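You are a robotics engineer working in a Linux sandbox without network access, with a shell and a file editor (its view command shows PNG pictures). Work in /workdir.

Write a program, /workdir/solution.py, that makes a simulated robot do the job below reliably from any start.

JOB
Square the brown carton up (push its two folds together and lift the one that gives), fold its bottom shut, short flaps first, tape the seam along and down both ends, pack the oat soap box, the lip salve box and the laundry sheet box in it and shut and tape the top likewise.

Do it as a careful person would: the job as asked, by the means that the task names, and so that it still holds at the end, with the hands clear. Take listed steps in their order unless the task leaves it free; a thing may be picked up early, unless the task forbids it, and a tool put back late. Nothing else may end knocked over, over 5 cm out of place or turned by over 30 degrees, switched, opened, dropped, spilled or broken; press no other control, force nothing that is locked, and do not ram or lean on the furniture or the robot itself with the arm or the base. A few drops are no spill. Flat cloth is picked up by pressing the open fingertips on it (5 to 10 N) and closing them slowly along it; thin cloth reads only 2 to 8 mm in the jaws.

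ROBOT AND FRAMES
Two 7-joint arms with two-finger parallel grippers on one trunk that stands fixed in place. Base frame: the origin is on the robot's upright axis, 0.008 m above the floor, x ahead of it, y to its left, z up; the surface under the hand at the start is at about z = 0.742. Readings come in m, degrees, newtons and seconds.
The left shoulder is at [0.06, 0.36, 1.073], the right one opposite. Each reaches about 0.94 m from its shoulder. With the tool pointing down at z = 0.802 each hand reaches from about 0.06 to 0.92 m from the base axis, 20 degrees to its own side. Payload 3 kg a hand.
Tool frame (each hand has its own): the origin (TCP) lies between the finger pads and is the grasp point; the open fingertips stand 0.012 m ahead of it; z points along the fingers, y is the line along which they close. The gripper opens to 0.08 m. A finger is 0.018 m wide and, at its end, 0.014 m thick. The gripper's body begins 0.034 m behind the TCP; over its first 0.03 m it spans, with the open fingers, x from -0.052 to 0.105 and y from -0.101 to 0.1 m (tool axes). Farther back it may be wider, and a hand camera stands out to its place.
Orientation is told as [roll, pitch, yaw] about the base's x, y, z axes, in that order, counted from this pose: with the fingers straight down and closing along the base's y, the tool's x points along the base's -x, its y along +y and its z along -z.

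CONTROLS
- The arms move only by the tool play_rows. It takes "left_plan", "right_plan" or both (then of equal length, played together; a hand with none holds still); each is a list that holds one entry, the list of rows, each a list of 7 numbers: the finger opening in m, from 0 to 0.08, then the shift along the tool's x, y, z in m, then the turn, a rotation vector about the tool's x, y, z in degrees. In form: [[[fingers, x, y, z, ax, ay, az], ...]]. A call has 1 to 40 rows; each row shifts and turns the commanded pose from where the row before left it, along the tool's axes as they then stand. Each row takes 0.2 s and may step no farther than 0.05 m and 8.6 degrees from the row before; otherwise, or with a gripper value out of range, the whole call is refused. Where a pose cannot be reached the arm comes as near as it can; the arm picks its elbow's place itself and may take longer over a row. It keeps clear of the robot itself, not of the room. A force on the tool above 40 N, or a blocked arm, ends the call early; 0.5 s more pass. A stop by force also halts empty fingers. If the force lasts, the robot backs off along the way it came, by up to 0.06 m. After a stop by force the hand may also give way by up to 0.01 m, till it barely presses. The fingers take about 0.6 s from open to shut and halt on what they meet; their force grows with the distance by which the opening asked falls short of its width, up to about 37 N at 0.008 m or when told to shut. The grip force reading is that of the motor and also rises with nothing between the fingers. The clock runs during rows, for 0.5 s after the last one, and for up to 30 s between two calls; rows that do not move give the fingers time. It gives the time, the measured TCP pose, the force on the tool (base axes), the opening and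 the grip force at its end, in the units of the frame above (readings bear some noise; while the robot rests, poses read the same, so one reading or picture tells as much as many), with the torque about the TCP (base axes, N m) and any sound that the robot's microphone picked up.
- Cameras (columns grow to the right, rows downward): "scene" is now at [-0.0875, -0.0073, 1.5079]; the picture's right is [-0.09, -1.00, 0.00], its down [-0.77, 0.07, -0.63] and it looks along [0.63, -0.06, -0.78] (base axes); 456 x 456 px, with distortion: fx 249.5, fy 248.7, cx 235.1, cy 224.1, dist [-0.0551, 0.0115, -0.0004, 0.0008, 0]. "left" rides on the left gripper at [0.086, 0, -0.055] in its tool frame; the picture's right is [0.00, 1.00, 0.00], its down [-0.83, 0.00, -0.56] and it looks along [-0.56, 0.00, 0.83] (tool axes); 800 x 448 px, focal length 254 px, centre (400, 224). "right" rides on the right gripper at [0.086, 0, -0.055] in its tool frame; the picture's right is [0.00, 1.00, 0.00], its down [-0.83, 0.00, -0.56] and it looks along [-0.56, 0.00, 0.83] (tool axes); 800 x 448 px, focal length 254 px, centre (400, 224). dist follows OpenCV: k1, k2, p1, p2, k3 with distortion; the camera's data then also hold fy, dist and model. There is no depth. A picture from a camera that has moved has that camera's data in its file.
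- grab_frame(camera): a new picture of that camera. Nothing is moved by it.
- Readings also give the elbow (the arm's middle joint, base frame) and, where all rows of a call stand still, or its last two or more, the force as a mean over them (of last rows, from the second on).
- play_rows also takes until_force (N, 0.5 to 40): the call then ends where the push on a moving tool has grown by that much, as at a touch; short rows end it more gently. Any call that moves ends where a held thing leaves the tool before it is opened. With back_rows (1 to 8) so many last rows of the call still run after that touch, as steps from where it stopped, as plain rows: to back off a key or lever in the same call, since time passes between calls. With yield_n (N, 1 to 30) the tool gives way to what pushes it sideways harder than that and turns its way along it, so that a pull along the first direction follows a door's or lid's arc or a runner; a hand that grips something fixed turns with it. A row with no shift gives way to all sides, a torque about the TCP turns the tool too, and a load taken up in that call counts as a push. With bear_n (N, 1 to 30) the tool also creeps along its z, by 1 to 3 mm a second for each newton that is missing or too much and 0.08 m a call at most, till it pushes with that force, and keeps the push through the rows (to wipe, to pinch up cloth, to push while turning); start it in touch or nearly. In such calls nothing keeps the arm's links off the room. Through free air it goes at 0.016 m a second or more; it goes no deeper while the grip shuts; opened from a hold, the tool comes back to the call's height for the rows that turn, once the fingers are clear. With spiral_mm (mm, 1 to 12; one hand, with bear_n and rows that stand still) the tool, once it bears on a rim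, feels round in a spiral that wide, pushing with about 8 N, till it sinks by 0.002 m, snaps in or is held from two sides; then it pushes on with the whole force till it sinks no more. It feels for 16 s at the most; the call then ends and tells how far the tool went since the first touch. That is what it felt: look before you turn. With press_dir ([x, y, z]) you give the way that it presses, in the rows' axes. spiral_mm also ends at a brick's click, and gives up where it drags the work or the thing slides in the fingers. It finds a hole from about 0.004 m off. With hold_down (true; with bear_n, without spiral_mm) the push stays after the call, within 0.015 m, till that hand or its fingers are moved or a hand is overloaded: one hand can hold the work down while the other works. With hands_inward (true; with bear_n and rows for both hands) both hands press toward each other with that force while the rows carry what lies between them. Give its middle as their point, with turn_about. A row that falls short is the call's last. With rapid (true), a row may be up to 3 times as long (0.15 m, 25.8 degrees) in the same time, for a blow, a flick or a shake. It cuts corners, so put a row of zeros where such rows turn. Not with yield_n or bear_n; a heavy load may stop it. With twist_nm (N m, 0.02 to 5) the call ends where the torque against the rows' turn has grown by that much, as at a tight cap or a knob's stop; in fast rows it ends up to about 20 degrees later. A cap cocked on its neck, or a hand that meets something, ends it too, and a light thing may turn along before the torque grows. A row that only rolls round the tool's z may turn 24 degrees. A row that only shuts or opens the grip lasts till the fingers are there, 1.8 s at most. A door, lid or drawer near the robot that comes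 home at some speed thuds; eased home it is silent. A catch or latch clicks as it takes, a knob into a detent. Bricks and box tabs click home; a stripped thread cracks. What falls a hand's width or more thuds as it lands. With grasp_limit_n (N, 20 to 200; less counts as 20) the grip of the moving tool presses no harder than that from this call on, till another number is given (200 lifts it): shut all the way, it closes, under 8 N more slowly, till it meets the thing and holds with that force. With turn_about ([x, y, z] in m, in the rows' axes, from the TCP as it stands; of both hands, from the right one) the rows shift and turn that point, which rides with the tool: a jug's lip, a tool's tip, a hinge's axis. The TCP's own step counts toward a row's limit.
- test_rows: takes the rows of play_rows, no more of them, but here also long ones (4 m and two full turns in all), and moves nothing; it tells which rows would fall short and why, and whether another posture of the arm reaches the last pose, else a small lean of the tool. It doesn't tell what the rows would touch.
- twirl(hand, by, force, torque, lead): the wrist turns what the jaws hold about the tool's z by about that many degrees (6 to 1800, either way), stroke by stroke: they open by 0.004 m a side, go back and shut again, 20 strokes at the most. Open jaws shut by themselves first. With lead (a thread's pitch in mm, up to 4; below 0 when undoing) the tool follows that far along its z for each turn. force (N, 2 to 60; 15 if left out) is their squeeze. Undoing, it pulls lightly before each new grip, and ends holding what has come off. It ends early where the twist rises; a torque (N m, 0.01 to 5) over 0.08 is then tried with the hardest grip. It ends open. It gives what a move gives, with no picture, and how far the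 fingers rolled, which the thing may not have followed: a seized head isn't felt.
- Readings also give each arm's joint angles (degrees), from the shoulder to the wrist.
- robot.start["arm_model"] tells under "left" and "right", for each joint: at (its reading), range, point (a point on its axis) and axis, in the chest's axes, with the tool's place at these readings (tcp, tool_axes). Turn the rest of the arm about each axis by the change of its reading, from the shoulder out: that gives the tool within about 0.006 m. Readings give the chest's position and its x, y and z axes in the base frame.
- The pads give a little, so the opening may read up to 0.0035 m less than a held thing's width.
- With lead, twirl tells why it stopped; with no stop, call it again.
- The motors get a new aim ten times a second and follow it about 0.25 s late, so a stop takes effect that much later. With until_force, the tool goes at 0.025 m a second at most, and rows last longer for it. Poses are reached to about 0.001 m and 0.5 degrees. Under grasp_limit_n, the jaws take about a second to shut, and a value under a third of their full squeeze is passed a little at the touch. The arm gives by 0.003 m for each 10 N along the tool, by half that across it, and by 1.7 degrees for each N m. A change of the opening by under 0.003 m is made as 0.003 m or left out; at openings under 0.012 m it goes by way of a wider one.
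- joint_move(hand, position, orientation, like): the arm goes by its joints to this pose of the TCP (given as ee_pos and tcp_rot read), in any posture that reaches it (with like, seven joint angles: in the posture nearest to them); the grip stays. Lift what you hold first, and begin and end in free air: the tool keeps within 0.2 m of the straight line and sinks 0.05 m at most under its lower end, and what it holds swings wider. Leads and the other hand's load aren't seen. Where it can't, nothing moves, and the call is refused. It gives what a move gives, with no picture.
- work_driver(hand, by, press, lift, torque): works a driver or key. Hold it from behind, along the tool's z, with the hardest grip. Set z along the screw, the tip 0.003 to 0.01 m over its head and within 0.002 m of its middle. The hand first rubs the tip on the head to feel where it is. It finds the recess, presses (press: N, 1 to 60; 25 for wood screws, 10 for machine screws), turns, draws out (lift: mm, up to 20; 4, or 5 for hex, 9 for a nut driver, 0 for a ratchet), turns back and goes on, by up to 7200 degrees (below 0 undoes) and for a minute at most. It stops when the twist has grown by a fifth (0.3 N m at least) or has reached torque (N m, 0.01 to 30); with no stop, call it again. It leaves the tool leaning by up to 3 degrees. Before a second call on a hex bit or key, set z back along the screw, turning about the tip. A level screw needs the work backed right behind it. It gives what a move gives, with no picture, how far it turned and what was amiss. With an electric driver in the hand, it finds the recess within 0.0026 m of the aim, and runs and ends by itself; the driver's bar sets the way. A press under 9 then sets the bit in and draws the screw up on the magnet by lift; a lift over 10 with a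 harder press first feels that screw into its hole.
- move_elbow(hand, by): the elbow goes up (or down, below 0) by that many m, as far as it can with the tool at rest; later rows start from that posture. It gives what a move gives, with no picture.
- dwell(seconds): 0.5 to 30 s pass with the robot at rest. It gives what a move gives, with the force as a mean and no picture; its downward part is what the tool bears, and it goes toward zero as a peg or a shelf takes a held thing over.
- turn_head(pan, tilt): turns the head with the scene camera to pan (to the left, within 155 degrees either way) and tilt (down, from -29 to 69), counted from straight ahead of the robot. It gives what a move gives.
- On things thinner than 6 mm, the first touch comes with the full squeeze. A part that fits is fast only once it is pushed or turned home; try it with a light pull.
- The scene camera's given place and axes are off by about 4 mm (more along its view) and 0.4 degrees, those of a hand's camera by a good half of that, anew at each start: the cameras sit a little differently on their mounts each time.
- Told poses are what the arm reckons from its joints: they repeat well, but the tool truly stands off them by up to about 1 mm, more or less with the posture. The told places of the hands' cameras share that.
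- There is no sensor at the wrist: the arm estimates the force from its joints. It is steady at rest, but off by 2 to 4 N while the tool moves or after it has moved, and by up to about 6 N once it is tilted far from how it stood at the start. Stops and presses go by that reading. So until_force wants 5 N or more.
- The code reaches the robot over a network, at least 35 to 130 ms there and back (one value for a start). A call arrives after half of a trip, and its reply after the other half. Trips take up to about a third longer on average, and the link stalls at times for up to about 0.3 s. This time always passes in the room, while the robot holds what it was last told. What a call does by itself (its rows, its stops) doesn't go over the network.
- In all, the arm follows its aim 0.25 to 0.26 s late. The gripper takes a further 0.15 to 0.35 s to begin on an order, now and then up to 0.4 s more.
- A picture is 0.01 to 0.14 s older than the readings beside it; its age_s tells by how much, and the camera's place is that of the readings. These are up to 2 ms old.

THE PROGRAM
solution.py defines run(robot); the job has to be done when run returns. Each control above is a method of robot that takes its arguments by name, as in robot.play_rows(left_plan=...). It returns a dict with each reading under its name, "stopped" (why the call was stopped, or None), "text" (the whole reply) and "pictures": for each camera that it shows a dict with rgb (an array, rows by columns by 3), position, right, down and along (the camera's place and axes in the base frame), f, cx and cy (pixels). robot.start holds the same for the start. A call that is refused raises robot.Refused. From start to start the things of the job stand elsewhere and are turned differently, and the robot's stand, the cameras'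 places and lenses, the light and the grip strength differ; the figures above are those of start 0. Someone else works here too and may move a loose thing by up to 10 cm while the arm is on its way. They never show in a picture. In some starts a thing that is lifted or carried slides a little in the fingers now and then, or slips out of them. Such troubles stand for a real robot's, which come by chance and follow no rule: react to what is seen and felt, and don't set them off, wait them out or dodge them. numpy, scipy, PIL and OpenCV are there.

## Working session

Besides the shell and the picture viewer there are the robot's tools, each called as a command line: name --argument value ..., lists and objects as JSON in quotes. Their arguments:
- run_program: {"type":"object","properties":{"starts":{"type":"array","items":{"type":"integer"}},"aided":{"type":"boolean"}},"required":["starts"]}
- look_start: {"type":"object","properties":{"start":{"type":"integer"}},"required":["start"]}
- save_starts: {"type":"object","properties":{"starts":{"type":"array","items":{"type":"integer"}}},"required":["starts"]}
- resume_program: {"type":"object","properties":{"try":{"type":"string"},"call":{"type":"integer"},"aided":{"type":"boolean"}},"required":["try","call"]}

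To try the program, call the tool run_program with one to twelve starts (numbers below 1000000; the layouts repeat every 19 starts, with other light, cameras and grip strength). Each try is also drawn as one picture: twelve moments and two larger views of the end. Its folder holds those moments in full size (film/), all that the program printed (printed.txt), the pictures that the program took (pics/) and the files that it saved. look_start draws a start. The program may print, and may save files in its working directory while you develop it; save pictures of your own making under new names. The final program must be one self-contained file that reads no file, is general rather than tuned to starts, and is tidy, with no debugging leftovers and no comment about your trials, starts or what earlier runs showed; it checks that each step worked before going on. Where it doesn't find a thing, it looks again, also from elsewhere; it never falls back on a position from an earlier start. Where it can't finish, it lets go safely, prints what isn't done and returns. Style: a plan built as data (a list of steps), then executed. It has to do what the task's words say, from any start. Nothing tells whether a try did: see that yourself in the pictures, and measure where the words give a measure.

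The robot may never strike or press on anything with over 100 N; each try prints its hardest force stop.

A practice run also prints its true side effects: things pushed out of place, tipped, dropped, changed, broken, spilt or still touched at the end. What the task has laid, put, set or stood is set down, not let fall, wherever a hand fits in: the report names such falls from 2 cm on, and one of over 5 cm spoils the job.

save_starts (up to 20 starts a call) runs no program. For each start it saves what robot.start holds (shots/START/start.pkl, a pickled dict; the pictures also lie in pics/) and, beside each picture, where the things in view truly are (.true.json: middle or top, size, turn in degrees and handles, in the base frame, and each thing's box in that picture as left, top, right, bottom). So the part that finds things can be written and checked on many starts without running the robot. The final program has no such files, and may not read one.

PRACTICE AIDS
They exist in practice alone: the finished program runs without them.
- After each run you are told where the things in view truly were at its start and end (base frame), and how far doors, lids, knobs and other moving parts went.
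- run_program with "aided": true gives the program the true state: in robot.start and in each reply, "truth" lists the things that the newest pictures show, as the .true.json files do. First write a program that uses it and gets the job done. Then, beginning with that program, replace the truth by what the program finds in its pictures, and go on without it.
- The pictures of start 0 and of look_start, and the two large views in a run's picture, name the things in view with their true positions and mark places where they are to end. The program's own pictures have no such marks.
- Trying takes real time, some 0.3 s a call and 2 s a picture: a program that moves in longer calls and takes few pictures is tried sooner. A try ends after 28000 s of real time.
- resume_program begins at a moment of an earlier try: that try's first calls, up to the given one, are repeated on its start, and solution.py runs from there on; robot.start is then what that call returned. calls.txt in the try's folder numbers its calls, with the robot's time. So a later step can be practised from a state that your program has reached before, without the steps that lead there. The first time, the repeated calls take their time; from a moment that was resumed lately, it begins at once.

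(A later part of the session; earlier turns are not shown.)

```bash
cd /workdir && cat src/d_eyes.py
```

```text
# ---------------------------------------------------------------- seeing

GRAIN = 0.0013  # the models are no truer than this, however near the camera comes


class Pads(NamedTuple):
    """The dark pads of a hand's fingertips."""
    hand: Pose
    colour = DARK

    def shape(self):
        place, axes, opening = self.hand
        parts = ((0.0045, 0.001, (0.009, 0.004, 0.007)), (-0.0003, 0.0015, (0.0058, 0.001, 0.0065)))
        return np.array([[place + axes @ [0.0008, sign * (opening / 2 + out), ahead], *(axes * half).T]
                         for sign in (-1, 1) for out, ahead, half in parts])

    paint = shape

    def varied(self, change):
        return Pads(self.hand.moved(change))


def silhouette(outlines, size, band):
    """Masks of the area that these sets of pixels span, and of a band round it."""
    inside = np.zeros(size, np.uint8)
    for corners in (outlines * 16).astype(np.int32):
        cv2.fillConvexPoly(inside, cv2.convexHull(corners), 1, shift=4)
    return inside, cv2.dilate(inside, np.ones((2 * band + 1,) * 2, np.uint8)) - inside


class View:
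    """A picture with its camera's data; what the hands hide is left out."""

    def __init__(self, picture, hands):
        self.place = np.array(picture["position"])
        self.axes = np.array([picture["right"], picture["down"], picture["along"]])
        self.focal = np.array([picture["f"], picture.get("fy", picture["f"])])
        self.centre = np.array([picture["cx"], picture["cy"]]) - 0.5
        self.lens = picture.get("dist", np.zeros(5))
        rgb = cv2.GaussianBlur(picture["rgb"].astype(np.float32), (0, 0), 0.8)
        self.hsv = cv2.cvtColor(rgb / 255, cv2.COLOR_RGB2HSV)
        red, green, blue = np.log(rgb + 15).transpose(2, 0, 1)
        self.tones = np.dstack([(red + green + blue) / 3, 2.5 * (red - green), 2.5 * (green - blue)])
        self.clear = np.ones(rgb.shape[:2], np.uint8)
        for corners in CORNERS @ hands:
            if self.depth(corners).min() > 0.02:
                cv2.fillConvexPoly(self.clear, cv2.convexHull(self.project(corners).astype(np.int32)), 0)
        self.clear = cv2.erode(self.clear, np.ones((21, 21), np.uint8), borderValue=0)
        self.matches = {}

    def depth(self, points):
        return (points - self.place) @ self.axes[2]

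    def project(self, points):
        local = (points - self.place) @ self.axes.T
        flat = np.clip(local[..., :2] / np.maximum(local[..., 2:], 0.01), -6, 6)
        radius = np.minimum((flat ** 2).sum(-1, keepdims=True), 3)
        return self.centre + self.focal * flat * (1 + radius * (self.lens[0] + radius * self.lens[1]))

    @staticmethod
    def sample(image, pixels):
        """Values of an image at a two-dimensional array of pixels."""
        return cv2.remap(image, pixels.astype(np.float32), None, cv2.INTER_LINEAR)

    def shows(self, points):
        return (self.depth(points) > 0.03) & (self.sample(self.clear, self.project(points)) > 0)

    def match(self, colour):
        """How well each pixel has this colour, from 0 to 1."""
        if colour not in self.matches:
            hue, saturation, value = self.hsv.transpose(2, 0, 1)
            self.matches[colour] = (np.interp(wrap(hue, np.mean(colour.hue)), colour.hue, [0, 1, 1, 0])
                                    * np.interp(saturation, colour.saturation, [0, 1, 1, 0])
                                    * np.interp(value, colour.value, [0, 1, 1, 0])).astype(np.float32)
        return self.matches[colour]

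    def tally(self, shape, colour):
        """Of the shape's silhouette and of a band round it: how much has the colour, how much is in view."""
        pixels = self.project(CORNERS @ shape) / 2
        low, high = pixels.min((0, 1)), pixels.max((0, 1))
        band = int(np.clip(0.06 * norm(high - low), 2, 10))
        left, top = np.maximum(low.astype(int) - band, 0)
        right, bottom = np.maximum(high.astype(int) + band + 2, 0)
        window = np.s_[2 * top:2 * bottom:2, 2 * left:2 * right:2]
        clear, match = self.clear[window], self.match(colour)[window]
        if not clear.size or self.depth(shape[:, 0]).max() < 0.03:
            return np.zeros((2, 2))
        masks = [mask & clear > 0 for mask in silhouette(pixels - (left, top), clear.shape, band)]
        return np.array([(match[mask].sum(), mask.sum()) for mask in masks])

    def edges(self, shape):
        """The points of the blocks' outlines that are in view: index, weights, pixel, and a step across the edge."""
        spacing = min(0.012, norm(shape[:, 1:]).max() / 6)
        index, weights, axis = edge_points(shape, spacing)
        points, along = points_of(shape, index, weights), shape[index, axis]
        facing = np.sign(np.einsum("nkd,nd->nk", shape[index, 1:], self.place - points) * weights[:, 1:])
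        facing[np.arange(len(axis)), axis - 1] = 0
        keep = (facing.sum(1) == 0) & (norm(along) > spacing / 3)
        index, weights, points, along = index[keep], weights[keep], points[keep], unit(along[keep])
        (ends, half), (eye, _) = within(shape, points), within(shape, self.place[None])
        limits = np.array([(sign * (half + 0.001) - eye) / (ends - eye + 1e-12) for sign in (-1, 1)])
        enter, leave = limits.min(0).max(-1), limits.max(0).min(-1)
        hidden = (enter < np.minimum(leave, 1)) & (leave > 0) & (np.arange(len(shape))[:, None] != index)
        pixels = self.project(points)
        normals = unit(self.project(points + 0.001 * along) - pixels)[:, ::-1] * [1, -1]
        normals *= np.maximum(1, GRAIN * self.focal[0] / np.maximum(self.depth(points), 0.03))[:, None]
        keep = ~hidden.any(0) & self.shows(points[None])[0]
        return index[keep], weights[keep], pixels[keep], normals[keep]

    def steps(self, pixels, normals, reach):
        """Strength of the picture's edges at whole steps along each normal, out to `reach` either way."""
        if not len(pixels):
            return np.zeros((0, 2 * reach + 1))
        line = pixels[:, None] + np.arange(-reach - 1, reach + 2)[:, None] * normals[:, None]
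        aside = normals[:, None, ::-1] * [1, -1]
        tones = sum(self.sample(self.tones, line + offset * aside) for offset in (-2, 0, 2)) / 3
        return norm(tones[:, 2:] - tones[:, :-2])


def contrast(views, thing):
    """How much more of its colour lies within the thing's silhouette than round it."""
    paint = thing.paint()
    (inside, area), (around, band) = sum(view.tally(paint, thing.colour) for view in views)
    return inside / (area + 5) - around / (band + 1)


def climb(views, thing, steps):
    """Shifts the thing by ever smaller steps to where its silhouette fits best."""
    best = contrast(views, thing)
    for scale in (1, 0.4, 0.15):
        moves = [sign * scale * move for move in np.diag(steps) if move.any() for sign in (-1, 1)]
        for _ in range(8):
            before = best
            for move in moves:
                other = thing.varied(move)
                score = contrast(views, other)
                if score > best:
                    thing, best = other, score
            if best < before + 0.002:
                break
    return thing


def edge_support(views, thing):
    """For each point of the outline that is in view, how clearly the pictures show an edge there."""
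    shape = thing.shape()
    steps = np.vstack([view.steps(*view.edges(shape)[2:], 4) for view in views])
    peak = steps[:, 3:6].max(1)
    return np.clip(peak / 0.15, 0, 1) * (peak / (steps.max(1) + 1e-6)) ** 2


def refine(views, thing, spread, reaches=(7, 5, 3, 3)):
    """Fits the outline to the pictures' edges; `spread` tells how unsure each figure of the thing is."""
    freedoms = np.array([move for move in np.diag(spread) if move.any()])
    first, change = thing, np.zeros(len(freedoms))
    for reach in reaches:
        shape, nudged = thing.shape(), [thing.varied(0.01 * move).shape() for move in freedoms]
        offsets = np.arange(-reach, reach + 1)
        slopes, misses, trusts = [], [], []
        for view in views:
            index, weights, pixels, normals = view.edges(shape)
            steps = view.steps(pixels, normals, reach + 1)
            crests = (steps[:, 1:-1] >= steps[:, :-2]) & (steps[:, 1:-1] > steps[:, 2:])
            best = np.argmax(steps[:, 1:-1] * crests * np.exp(-(offsets / reach) ** 2), 1)
            rows = np.arange(len(best))
            before, peak, after = (steps[rows, best + k] for k in range(3))
            misses.append(offsets[best] + np.clip((after - before) / (4 * peak - 2 * (after + before) + 1e-6), -1, 1))
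            trusts.append(np.clip(peak / 0.3, 0, 1) ** 2 * crests[rows, best])
            slopes.append([100 * ((view.project(points_of(other, index, weights)) - pixels) * normals).sum(1)
                           / norm(normals) ** 2 for other in nudged])
        slope, trust = np.hstack(slopes), np.hstack(trusts)
        miss = np.hstack(misses) + change @ slope
        for _ in range(5):
            weighted = slope * trust / (1 + (3 * (miss - change @ slope) / reach) ** 2)
            change = np.linalg.solve(weighted @ slope.T + 4 * np.eye(len(change)), weighted @ miss)
        thing = first.varied(change @ freedoms)
    return thing


def likeness(views, thing):
    """Colour and outline taken together, from 0 to 2."""
    support = edge_support(views, thing)
    return contrast(views, thing) + support.sum() / (len(support) + 2)


def quality(views, thing):
    """Above 1 where the pictures bear the thing out."""
    support = edge_support(views, thing)
    return min(contrast(views, thing) / 0.28, support.sum() / (len(support) + 2) / 0.66)


def best_fit(views, fits):
    """The fit that accounts for most of what the pictures show."""
    return max(filter(None, fits), default=None,
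               key=lambda thing: contrast(views, thing) * (edge_support(views, thing) - 0.55).sum())


def search(views, guesses, fit):
    """Fits the likeliest guesses; gives the best fit, or None where even that is poor."""
    likeliest = sorted(guesses, key=lambda guess: -contrast(views, guess))[:4]
    return best_fit(views, [thing for thing in map(fit, likeliest) if thing and quality(views, thing) > 1])


def scatter(views, thing, patch, reach, turns):
    """Guesses within reach: where, on a map of the thing's colour, its `patch` fits at one of these turns."""
    cell, corners = 0.004, CORNERS @ patch - thing.foot
    ticks = np.arange(-reach, reach, cell)
    feet = thing.foot + np.stack(np.meshgrid(ticks, ticks, [0]), -1)[:, :, 0]
    grid = feet + corners[..., 2].mean() * UP
    seen = [view.shows(grid) for view in views]
    colours = sum(view.sample(view.match(thing.colour), view.project(grid)) * shown for view, shown in zip(views, seen))
    colours = (colours / np.maximum(sum(seen), 1)).astype(np.float32)
    half, fits = int(norm(corners).max() / cell) + 5, []
    for angle in turns:
        inside, around = silhouette((corners @ turn(UP, angle).T)[..., :2] / cell + half, (2 * half + 1,) * 2, 3)
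        fits.append(cv2.filter2D(colours, -1, inside / inside.sum() - around / around.sum()))
    fit, angles = np.max(fits, 0), np.array(turns)[np.argmax(fits, 0)]
    peaks = (fit == ndimage.maximum_filter(fit, 5)) & (fit > 0.05)
    return [replace(thing, foot=feet[peaks][i], heading=thing.heading + angles[peaks][i])
            for i in np.argsort(-fit[peaks])[:12]]


def find_carton(views, carton, reach, height=0.0):
    """Looks within `reach` of the given carton; `height` tells how unsure the table's height is."""
    corner = 2 if carton.stance != "lying" else 15 * (carton.corner > FLAT)
    in_view = (2, 3) if max(carton.flaps[2:]) > 20 else (2, 3, 0, 1)  # folded, the long flaps hide the short ones
    loose = [i for i in in_view if carton.flaps[i] not in (0, 90)]

    def fit(guess):
        starts = guess, climb(views, guess, [0.015, 0.015, 0, 6, 7 * (corner > 5), 0, 0, 0, 0])
        guess = max((refine(views, start, [0.01, 0.01, height, 4, corner, 0, 0, 0, 0]) for start in starts),
                    key=partial(likeness, views))
        for i in loose + loose[:-1]:
            tries = [guess.varied(np.eye(9)[5 + i] * (angle - guess.flaps[i]))
                     for angle in (sweep(-25, 99, 2) if i < 2 else sweep(-91, 89, 2))]
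            guess = max(tries, key=lambda other: (edge_support(views, other) - 0.55).sum()
                        - 0.15 * min(20, abs(other.flaps[i] - carton.flaps[i])))
        return refine(views, guess, [0.005, 0.005, height, 2, corner, *(4 * (i in loose) for i in range(4))], (4, 3))

    return search(views, [carton], fit) or search(views, scatter(views, carton, carton.bulk(), reach, range(-84, 90, 12)), fit)


def still_there(views, carton):
    seen = refine(views, carton, [0.004, 0.004, 0, 1.5, 2 * (carton.corner > FLAT), *(3 * (flap not in (0, 90)) for flap in carton.flaps)])
    return seen.near(carton) and quality(views, seen) > 1.05


def find_gun(views, gun, reach):
    def fit(guess):
        gun = refine(views, climb(views, guess, [0.008, 0.008, 0, 5]), [0.01, 0.01, 0, 4])
        whole = any(view.shows(gun.shape()[None, :2, 0]).all() for view in views)
        return gun if whole and edge_support(views, gun).mean() > 0.78 and likeness(views, gun) > 1.4 else None

    guesses = [scatter(views, form, form.paint(), reach, range(first, first + 180, 8))
               for form in (replace(gun, roll=roll) for roll in GUN_RESTS) for first in (-90, 90)]
    return max(filter(None, (search(views, some, fit) for some in ([gun], *guesses))), key=partial(likeness, views), default=None)


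def find_box(views, box, reach):
    """Also as it may lie after a fall: on another box, on its side or on its end."""
    def fit(guess):
        return refine(views, climb(views, guess, [0.006, 0.006, 0, 8]), [0.01, 0.01, 0, 5], (4, 3, 3))

    thin, wide, long = BOXES[box.name][0][::-1]
    sizes = [(long, wide, thin + under) for under in (0, 0.022, 0.031)] + [(long, thin, wide), (wide, thin, long)]
    flat, *fallen = (search(views, [form, *scatter(views, form, form.paint(), reach, range(-90, 90, 10))], fit)
                     for form in (replace(box, size=size) for size in sizes))
    fallen = [form for form in fallen if form and edge_support(views, form).mean() > 0.8]
    return max(filter(None, (flat, *fallen)), key=lambda form: likeness(views, form) + 0.1 * (form is flat), default=None)


def shows_inside(views, box, carton):
    """Goes by the colour alone, since the walls hide a part of the box."""
    box = replace(box, foot=carton.point(up=0.02))
    return any(norm(guess.foot - box.foot) < 0.08 and contrast(views, guess) > 0.12
               for guess in scatter(views, box, box.paint(), 0.1, range(-90, 90, 15)))


def taped_share(views, carton):
    """On how much of the seam, to both sides of it, the colour is richer than the card's."""
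    points = np.array([[carton.point(along, across, carton.lid) for along in np.linspace(-0.104, 0.104, 12)]
                       for across in (-0.05, 0.05, -0.008, 0.008)])
    rich = np.array([view.sample(view.tones, view.project(points))[..., 2] * view.shows(points).all(0) for view in views])
    return ((rich[:, 2:] - rich[:, :2]).max(0) > 0.45).all(0).mean()


def find_table_edge(views, carton):
    """The near edge of the table under the flat carton, with `ahead` pointing onto the table."""
    middle = carton.point(HALF_WIDTH)
    beside = np.array([[middle + 0.2 * side * carton.right + ahead * carton.ahead
                        for side in (-1, 1) for ahead in np.linspace(-0.15, 0.15, 30)]])
    alike = []
    for view in views:
        pixels = view.project(beside)
        tones = view.sample(view.tones, pixels)[view.sample(view.clear, pixels) > 0]
        alike.append(np.exp(-(norm(view.tones - np.median(tones, 0)) / 0.5) ** 2) if len(tones) else 0 * view.clear)
    offsets, edges = np.arange(-0.45, -0.05, 0.004), []
    for heading in range(-30, 31):
        grid = middle + offsets[:, None, None] * level(heading) + np.linspace(-0.4, 0.4, 41)[:, None] * level(heading + 90)
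        rise, count = 0, 20
        for view, like in zip(views, alike):
            like, clear = (view.sample(image, view.project(grid)) for image in (like, view.clear))
            both = clear[4:] & clear[:-4]
            rise, count = rise + ((like[4:] - like[:-4]) * both).sum(1), count + both.sum(1)
        best = np.argmax(rise / count)
        edges.append(((rise / count)[best], Thing(middle + offsets[best + 2] * level(heading), heading)))
    strength, edge = max(edges, key=lambda found: found[0])
    return edge if strength > 0.15 else None


class Eyes:
    """Takes pictures, and learns from the fingertips in them how each hand's camera sits on its mount."""

    def __init__(self, arms):
        self.arms = arms
        self.offsets = {hand: [] for hand in HANDS}

    def views(self, *cameras, loads=()):
        hands = np.vstack([hand_shape(self.arms.pose(hand)) for hand in HANDS] + [load.shape() for load in loads])
        views = []
        for camera in cameras:
            picture = self.arms.robot.grab_frame(camera=camera)["pictures"][camera]
            views.append(View(picture, hands))
            if camera in HANDS:
                views[-1].place -= self.offset(camera, picture)
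        return views

    def offset(self, hand, picture):
        pose, offsets = self.arms.pose(hand), self.offsets[hand]
        if pose.opening > 0.075 and len(offsets) < 5:
            views = [View(picture, np.zeros((0, 4, 3)))]
            pads = refine(views, climb(views, Pads(pose), [0.003] * 3), [0.003] * 3)
            if edge_support(views, pads).mean() > 0.86:
                offsets.append((pads.hand.place - pose.place) @ pose.axes)
        return pose.axes @ np.median(offsets, 0) if offsets else 0.0
```

```bash
cd /workdir && sed -n 1,300p src/f_steps.py
```

```text
# ---------------------------------------------------------------- the steps

VIEW_SIDE = {"left": 120, "right": 280}


class Job:
    """What is known of the work, and the steps that do it."""

    def __init__(self, robot):
        self.arms = Arms(robot)
        self.eyes = Eyes(self.arms)
        self.table = SWEET_SPOT[2]
        self.carton = self.gun_home = self.tray = self.edge = None
        self.forms = []  # what else the carton may look like after the move under way
        self.things = {}  # the tape gun, then the boxes that are not packed yet
        self.views = {}
        self.pile = CARD
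        self.lifted = None  # the box that was taken last
        self.carrying = ()
        self.put_back = None  # how to be rid of what is being carried

    # -- getting about and looking

    def room(self):
        return Room(self.arms.model, self.edge, self.tray, *self.things.values())

    def rest_pose(self, hand):
        return Pose(np.array([0.44, 0.27 if hand == "left" else -0.5, self.table + 0.36]), FINGERS_DOWN, 0.08)

    def travel(self, goals):
        tall = self.carton is None or any(form.stance == "inverted" for form in (self.carton, *self.forms))
        self.arms.travel(goals, self.table + (0.33 if tall else 0.27))

    def rest(self, *hands):
        self.travel({hand: self.rest_pose(hand) for hand in hands or HANDS})

    def viewpoint(self, hand, target, swing, rise):
        height = self.table + 0.39 + 0.7 * (target[2] - self.table) + rise
        poses = [view_pose(target, VIEW_SIDE[hand] + swing - back, distance, height)
                 for distance in np.arange(0.23, 0.5, 0.05) for back in ((0, -20) if hand == "left" else (0, 20, 40))]
        return choose(poses, lambda pose: [self.arms.model[hand].margin([pose])])

    def look(self, name, find, target, hands=HANDS):
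        """Lifts the hands to look at `target`, from one side after another and then farther off, till `find` succeeds."""
        beyond = SWEET_SPOT + [0.15, 0, 0]
        for aim, swing, rise in ((target, 0, 0), (target, -35, 0.05), (target, 30, -0.03), (beyond, 0, 0.08)):
            self.travel({hand: self.viewpoint(hand, aim, swing, rise) for hand in hands})
            views = self.eyes.views(*hands)
            self.views.update(zip(hands, views))
            if found := find(views):
                return found
        raise Trouble(f"the {name} is not to be seen")

    def look_at_carton(self, hands=HANDS, **expected):
        self.carton = replace(self.carton, **expected)
        guesses = [self.carton, *self.forms]
        self.carton = self.look("carton", lambda views: best_fit(views, [find_carton(views, guess, 0.25) for guess in guesses]),
                                guesses[-1].middle_point(), hands)
        self.forms = []
        return self.carton

    def approach_carton(self, poses):
        """Goes to the poses before a touch, and makes sure that nobody has moved the carton meanwhile."""
        carton, goals = self.carton, {hand: poses.get(hand, self.rest_pose(hand)) for hand in HANDS}
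        self.travel(goals)
        if not still_there(self.eyes.views(*HANDS), carton):
            if not self.look_at_carton().near(carton):
                raise Trouble("the carton has been moved")
            self.travel(goals)

    def hover(self, name, hand, find, grip_pose, get_at):
        """Brings a hand over a thing, and follows that till it is seen where it was expected."""
        for _ in range(5):
            thing = get_at(self.things[name])
            above = {hand: grip_pose(thing).moved(0.115 * UP).opened(0.08)}
            self.travel(above)
            seen = self.things[name] = (find(self.eyes.views(hand), thing, 0.16)
                                        or self.look(name, lambda views: find(views, thing, 0.6), thing.foot, (hand,)))
            if seen.near(thing):
                self.travel(above)
                return seen
        raise Trouble(f"the {name} does not stay in its place")

    def topple(self, hand, point, way):
        """Pushes over what stands on its edge; the fingertips rise from where they meet it, lest it slide."""
        pose = Pose(point - 0.012 * way, FINGERS_DOWN, 0.0)
        self.travel({hand: pose.moved(-0.035 * way)})
        self.arms.move({hand: [pose.moved(-0.005 * way), pose.moved((point[2] - self.table) * (0.8 * way + 0.4 * UP))]}, step=0.008)

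    def holds_something(self):
        return self.carrying == HANDS or any(self.arms.opening(hand) > 0.0008 for hand in self.carrying)

    def set_down(self):
        if self.arms.shift({hand: -0.3 * UP for hand in self.carrying}, step=0.004, until_force=8):
            self.carrying = ()

    def let_go(self):
        """Sets down what is being carried, and takes both hands out of the way."""
        arms = self.arms

        def release():
            arms.move({hand: arms.pose(hand).opened(min(0.08, arms.opening(hand) + 0.015)) for hand in HANDS})
            arms.move({hand: arms.aim[hand].backed(0.03) for hand in HANDS}, step=0.01)

        for _ in range(2):
            with suppress(Trouble, arms.robot.Refused):
                if self.holds_something():
                    self.put_back()
        if self.holds_something():
            raise Trouble("what is in the hand could not be set down")
        self.carrying = ()
        for move in (release, partial(self.rest, "right"), partial(self.rest, "left"), self.rest):
            with suppress(Trouble, arms.robot.Refused):
                move()

    def recover(self):
        """Gets the hands free, looks at the carton, and takes a gun that has slipped back to its place."""
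        self.let_go()
        if self.tray:
            self.look_at_carton()
        if self.gun_home:
            self.rest("left")
            self.take_gun()
            self.lay_gun_down()
        self.rest()

    # -- finding the things

    def seek(self, name, find, target, hands=HANDS):
        """Tries the last pictures first."""
        return find([self.views[hand] for hand in hands]) or self.look(name, find, target, hands)

    def find_work(self):
        self.rest()
        self.views = dict(zip(HANDS, self.eyes.views(*HANDS)))
        flat = Carton(SWEET_SPOT, 0.0, "lying", FLAT)
        carton = self.carton = self.seek("carton", lambda views: find_carton(views, flat, 0.45, 0.02), SWEET_SPOT)
        self.table = carton.foot[2]

    def find_neighbours(self):
        carton = self.carton
        self.edge = self.seek("table's edge", lambda views: find_table_edge(views, carton), carton.point(ahead=-0.15))
        gun = Gun(carton.point(0.42), carton.heading)
        self.things[GUN] = self.seek(GUN, lambda views: find_gun(views, gun, 0.5), gun.foot, ("right",))
        for name, (size, _) in BOXES.items():
            box = Box(carton.foot + [0, 0.33, TRAY_FLOOR], 0.0, size, name)
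            self.things[name] = self.seek(name, lambda views: find_box(views, box, 0.35), box.foot, ("left",))
        feet = np.array([self.things[name].foot for name in BOXES])
        self.tray = Box(feet.mean(0) - TRAY_FLOOR * UP, azimuth(feet[-1] - feet[0]), TRAY_SIZE)

    def feel_table(self):
        """Takes the table's height from a touch on the flat carton."""
        arms, carton = self.arms, self.carton
        self.approach_carton({"right": drag_pose(carton, -0.1)})
        arms.move({"right": drag_pose(carton, -0.018)}, step=0.02)
        for _ in range(3):
            touched = arms.move({"right": drag_pose(carton, 0.012)}, step=0.0015, until_force=8)
            height = arms.pose("right").place[2] - 0.012 - FLAT_TOP
            if touched and abs(height - self.table) < 0.008:
                self.table, self.carton = height, replace(carton, foot=np.append(carton.foot[:2], height))
                return
        raise Trouble("the table is not felt where it was seen")

    # -- opening the carton

    def make_room(self):
        arms = self.arms
        for _ in range(3):
            way = plan_drag(self.room(), self.carton)
            if not way:
                break
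            if norm(arms.aim["right"].place - drag_pose(self.carton, 0).place) > 0.02:
                self.approach_carton({"right": drag_pose(self.carton, -0.03)})
            arms.move({"right": drag_pose(self.carton, 0.005)}, step=0.003)
            arms.move({"right": [drag_pose(place, 0.005) for place in way]}, step=0.008, angle=3)
            if self.look_at_carton(foot=way[-1].foot, heading=way[-1].heading).near(way[-1]):
                break

    def touch_table(self, hand):
        """Lowers the fingertips onto the table; tells how much higher than reckoned this arm finds it."""
        arms, start = self.arms, self.arms.aim[hand]
        if not arms.shift({hand: -0.02 * UP}, step=0.0015, until_force=6):
            raise Trouble("the table is not felt where it was seen")
        lowest = (CORNERS @ hand_shape(arms.pose(hand)))[..., 2].min()
        arms.move({hand: start})
        return (lowest - self.table) * UP

    def open_up(self):
        """Pushes the two folds together and lifts the right one; the carton springs half way back."""
        arms = self.arms
        if self.carton.corner < 10:
            self.make_room()
            self.look_at_carton()
        carton = self.carton
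        if carton.corner > 15:
            return
        beside = fold_poses(carton, carton.corner, -0.01)
        self.approach_carton({hand: beside[hand].moved(0.07 * UP) for hand in HANDS})
        arms.move({hand: beside[hand].moved(0.005 * UP) for hand in HANDS}, step=0.01)
        errors = {hand: self.touch_table(hand) for hand in HANDS}

        def path(corners, presses):
            return together([{hand: pose.moved(errors[hand]) for hand, pose in fold_poses(carton, corner, np.interp(corner, *presses)).items()}
                             for corner in corners])

        self.forms = [replace(carton, corner=25)]
        arms.move(path([carton.corner], ([0], [-0.01])), step=0.002)
        arms.move(path(sweep(carton.corner, 70, 2), ([6, 20, 35], [0.01, 0.005, 0.003])), step=0.004)
        arms.wait(3)
        arms.move({"right": path(sweep(67, 16, 3), ([16, 36], [-0.012, 0]))["right"]})
        if self.look_at_carton().corner < 15:
            raise Trouble("the fold has slipped off the fingers")

    def square_up(self):
        """Held well past square, the creases give, so that it springs back no farther than square."""
        arms, carton = self.arms, self.carton

        def cradle(corner):
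            return cradle_pose(carton, corner, np.interp(corner, [68, 82, 105, 130], [-0.003, 0.008, 0.008, 0.001]))

        first = min(carton.corner, 75)
        beside = {"left": stop_pose(carton, first, -0.012), "right": cradle_pose(carton, first, -0.005).moved(0.015 * carton.right)}
        self.approach_carton({hand: beside[hand].moved(0.06 * UP) for hand in HANDS})
        self.forms = [replace(carton, corner=corner) for corner in (45, 65, 88)]
        arms.move(beside, step=0.008)
        arms.move(together([{"left": stop_pose(carton, corner, 0.001), "right": cradle(corner)} for corner in sweep(first, 88, 2)]), step=0.006)
        left = arms.aim["left"]
        arms.move({"left": [left.moved(0.02 * UP - 0.03 * carton.right), left.moved(0.2 * UP - 0.15 * carton.right)]}, step=0.02)
        arms.move({"right": [cradle(corner) for corner in sweep(90, 134, 2)]})
        arms.wait(10)
        arms.move({"right": [cradle_pose(carton, corner, np.interp(corner, [90, 120], [-0.004, 0])) for corner in sweep(131, 80, 3)]})
        if abs(self.look_at_carton().corner - 90) > 12:
            raise Trouble("the carton does not stay square")

    def stand_up(self):
        arms, carton = self.arms, self.carton
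        if carton.stance == "inverted":
            return
        spot = plan_spot(self.room(), carton)
        grip, *path = stand_up_path(carton, spot)
        self.approach_carton({"left": grip.backed(0.05).opened(0.05)})
        arms.move({"left": grip.opened(0.05)}, step=0.015)
        arms.grip("left", 0.0)
        if not arms.holds("left", CARD):
            raise Trouble("the flap is not between the fingers")
        self.carrying, self.put_back, self.forms = ("left",), self.set_down, [spot]
        arms.move({"left": path}, step=0.015)
        self.carrying = ()
        arms.grip("left", 0.04)
        if self.look_at_carton().stance != "inverted":
            raise Trouble("the carton has fallen back")

    def place_for(self, chore):
        """Slides the carton between the hands to where there is room and reach for what comes next."""
        arms = self.arms
        for _ in range(3):
            carton = self.carton
            slide = plan_slide(self.room(), carton, chore)
            if not slide:
                break
            if min(carton.flaps[2:]) < -20:
                self.raise_long_flaps()
                continue
            way = slide_way(carton, *slide, 4)
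            self.approach_carton(slide_poses(carton, -0.022))
            arms.move(together([slide_poses(place, 0.001) for place in way]), step=0.006)
            arms.move(slide_poses(way[-1], -0.022), step=0.006)
            if self.look_at_carton(foot=way[-1].foot, heading=way[-1].heading).near(way[-1]):
                break

    def turn_over(self):
        """Either way up its outline is much the same: the tape tells which way up it stands."""
        arms, carton = self.arms, replace(self.carton, stance="inverted", flaps=SHUT)

        def bottom_up():
            return taped_share(self.views.values(), replace(self.carton, stance="inverted")) > 0.6

        if bottom_up():
            self.carton, first, last = carton, carton.lid - 0.078, 0.078
            self.approach_carton(roll_poses(carton, first, -0.02, 0))
            arms.move(roll_poses(carton, first, 0.007, 0), step=0.004)
            self.carrying, self.put_back = HANDS, self.set_down
            arms.move(together([roll_poses(carton, 0.18, 0.007, roll) for roll in sweep(0, 180, 6)]), step=0.01)
            arms.move(roll_poses(carton, last + 0.012, 0.007, 180), step=0.01)
            arms.move(roll_poses(carton, last, 0.007, 180), step=0.004)
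            self.carrying = ()
            arms.move(roll_poses(carton, last, -0.02, 180), step=0.004)
        self.look_at_carton(stance="upright", flaps=UNFOLDED)
        if bottom_up():
            raise Trouble("the carton has not turned with the hand")

    # -- the flaps

    def fold_short_flaps(self):
        """Bends them well past shut, so that they stay level by themselves: else the long ones jam on them."""
        arms, bends = self.arms, np.array([151.0, 151.0])
        if max(self.carton.flaps[2:]) > 3:
            self.bend_long_flaps(-35, -6)
        for _ in range(3):
            carton = self.carton
```

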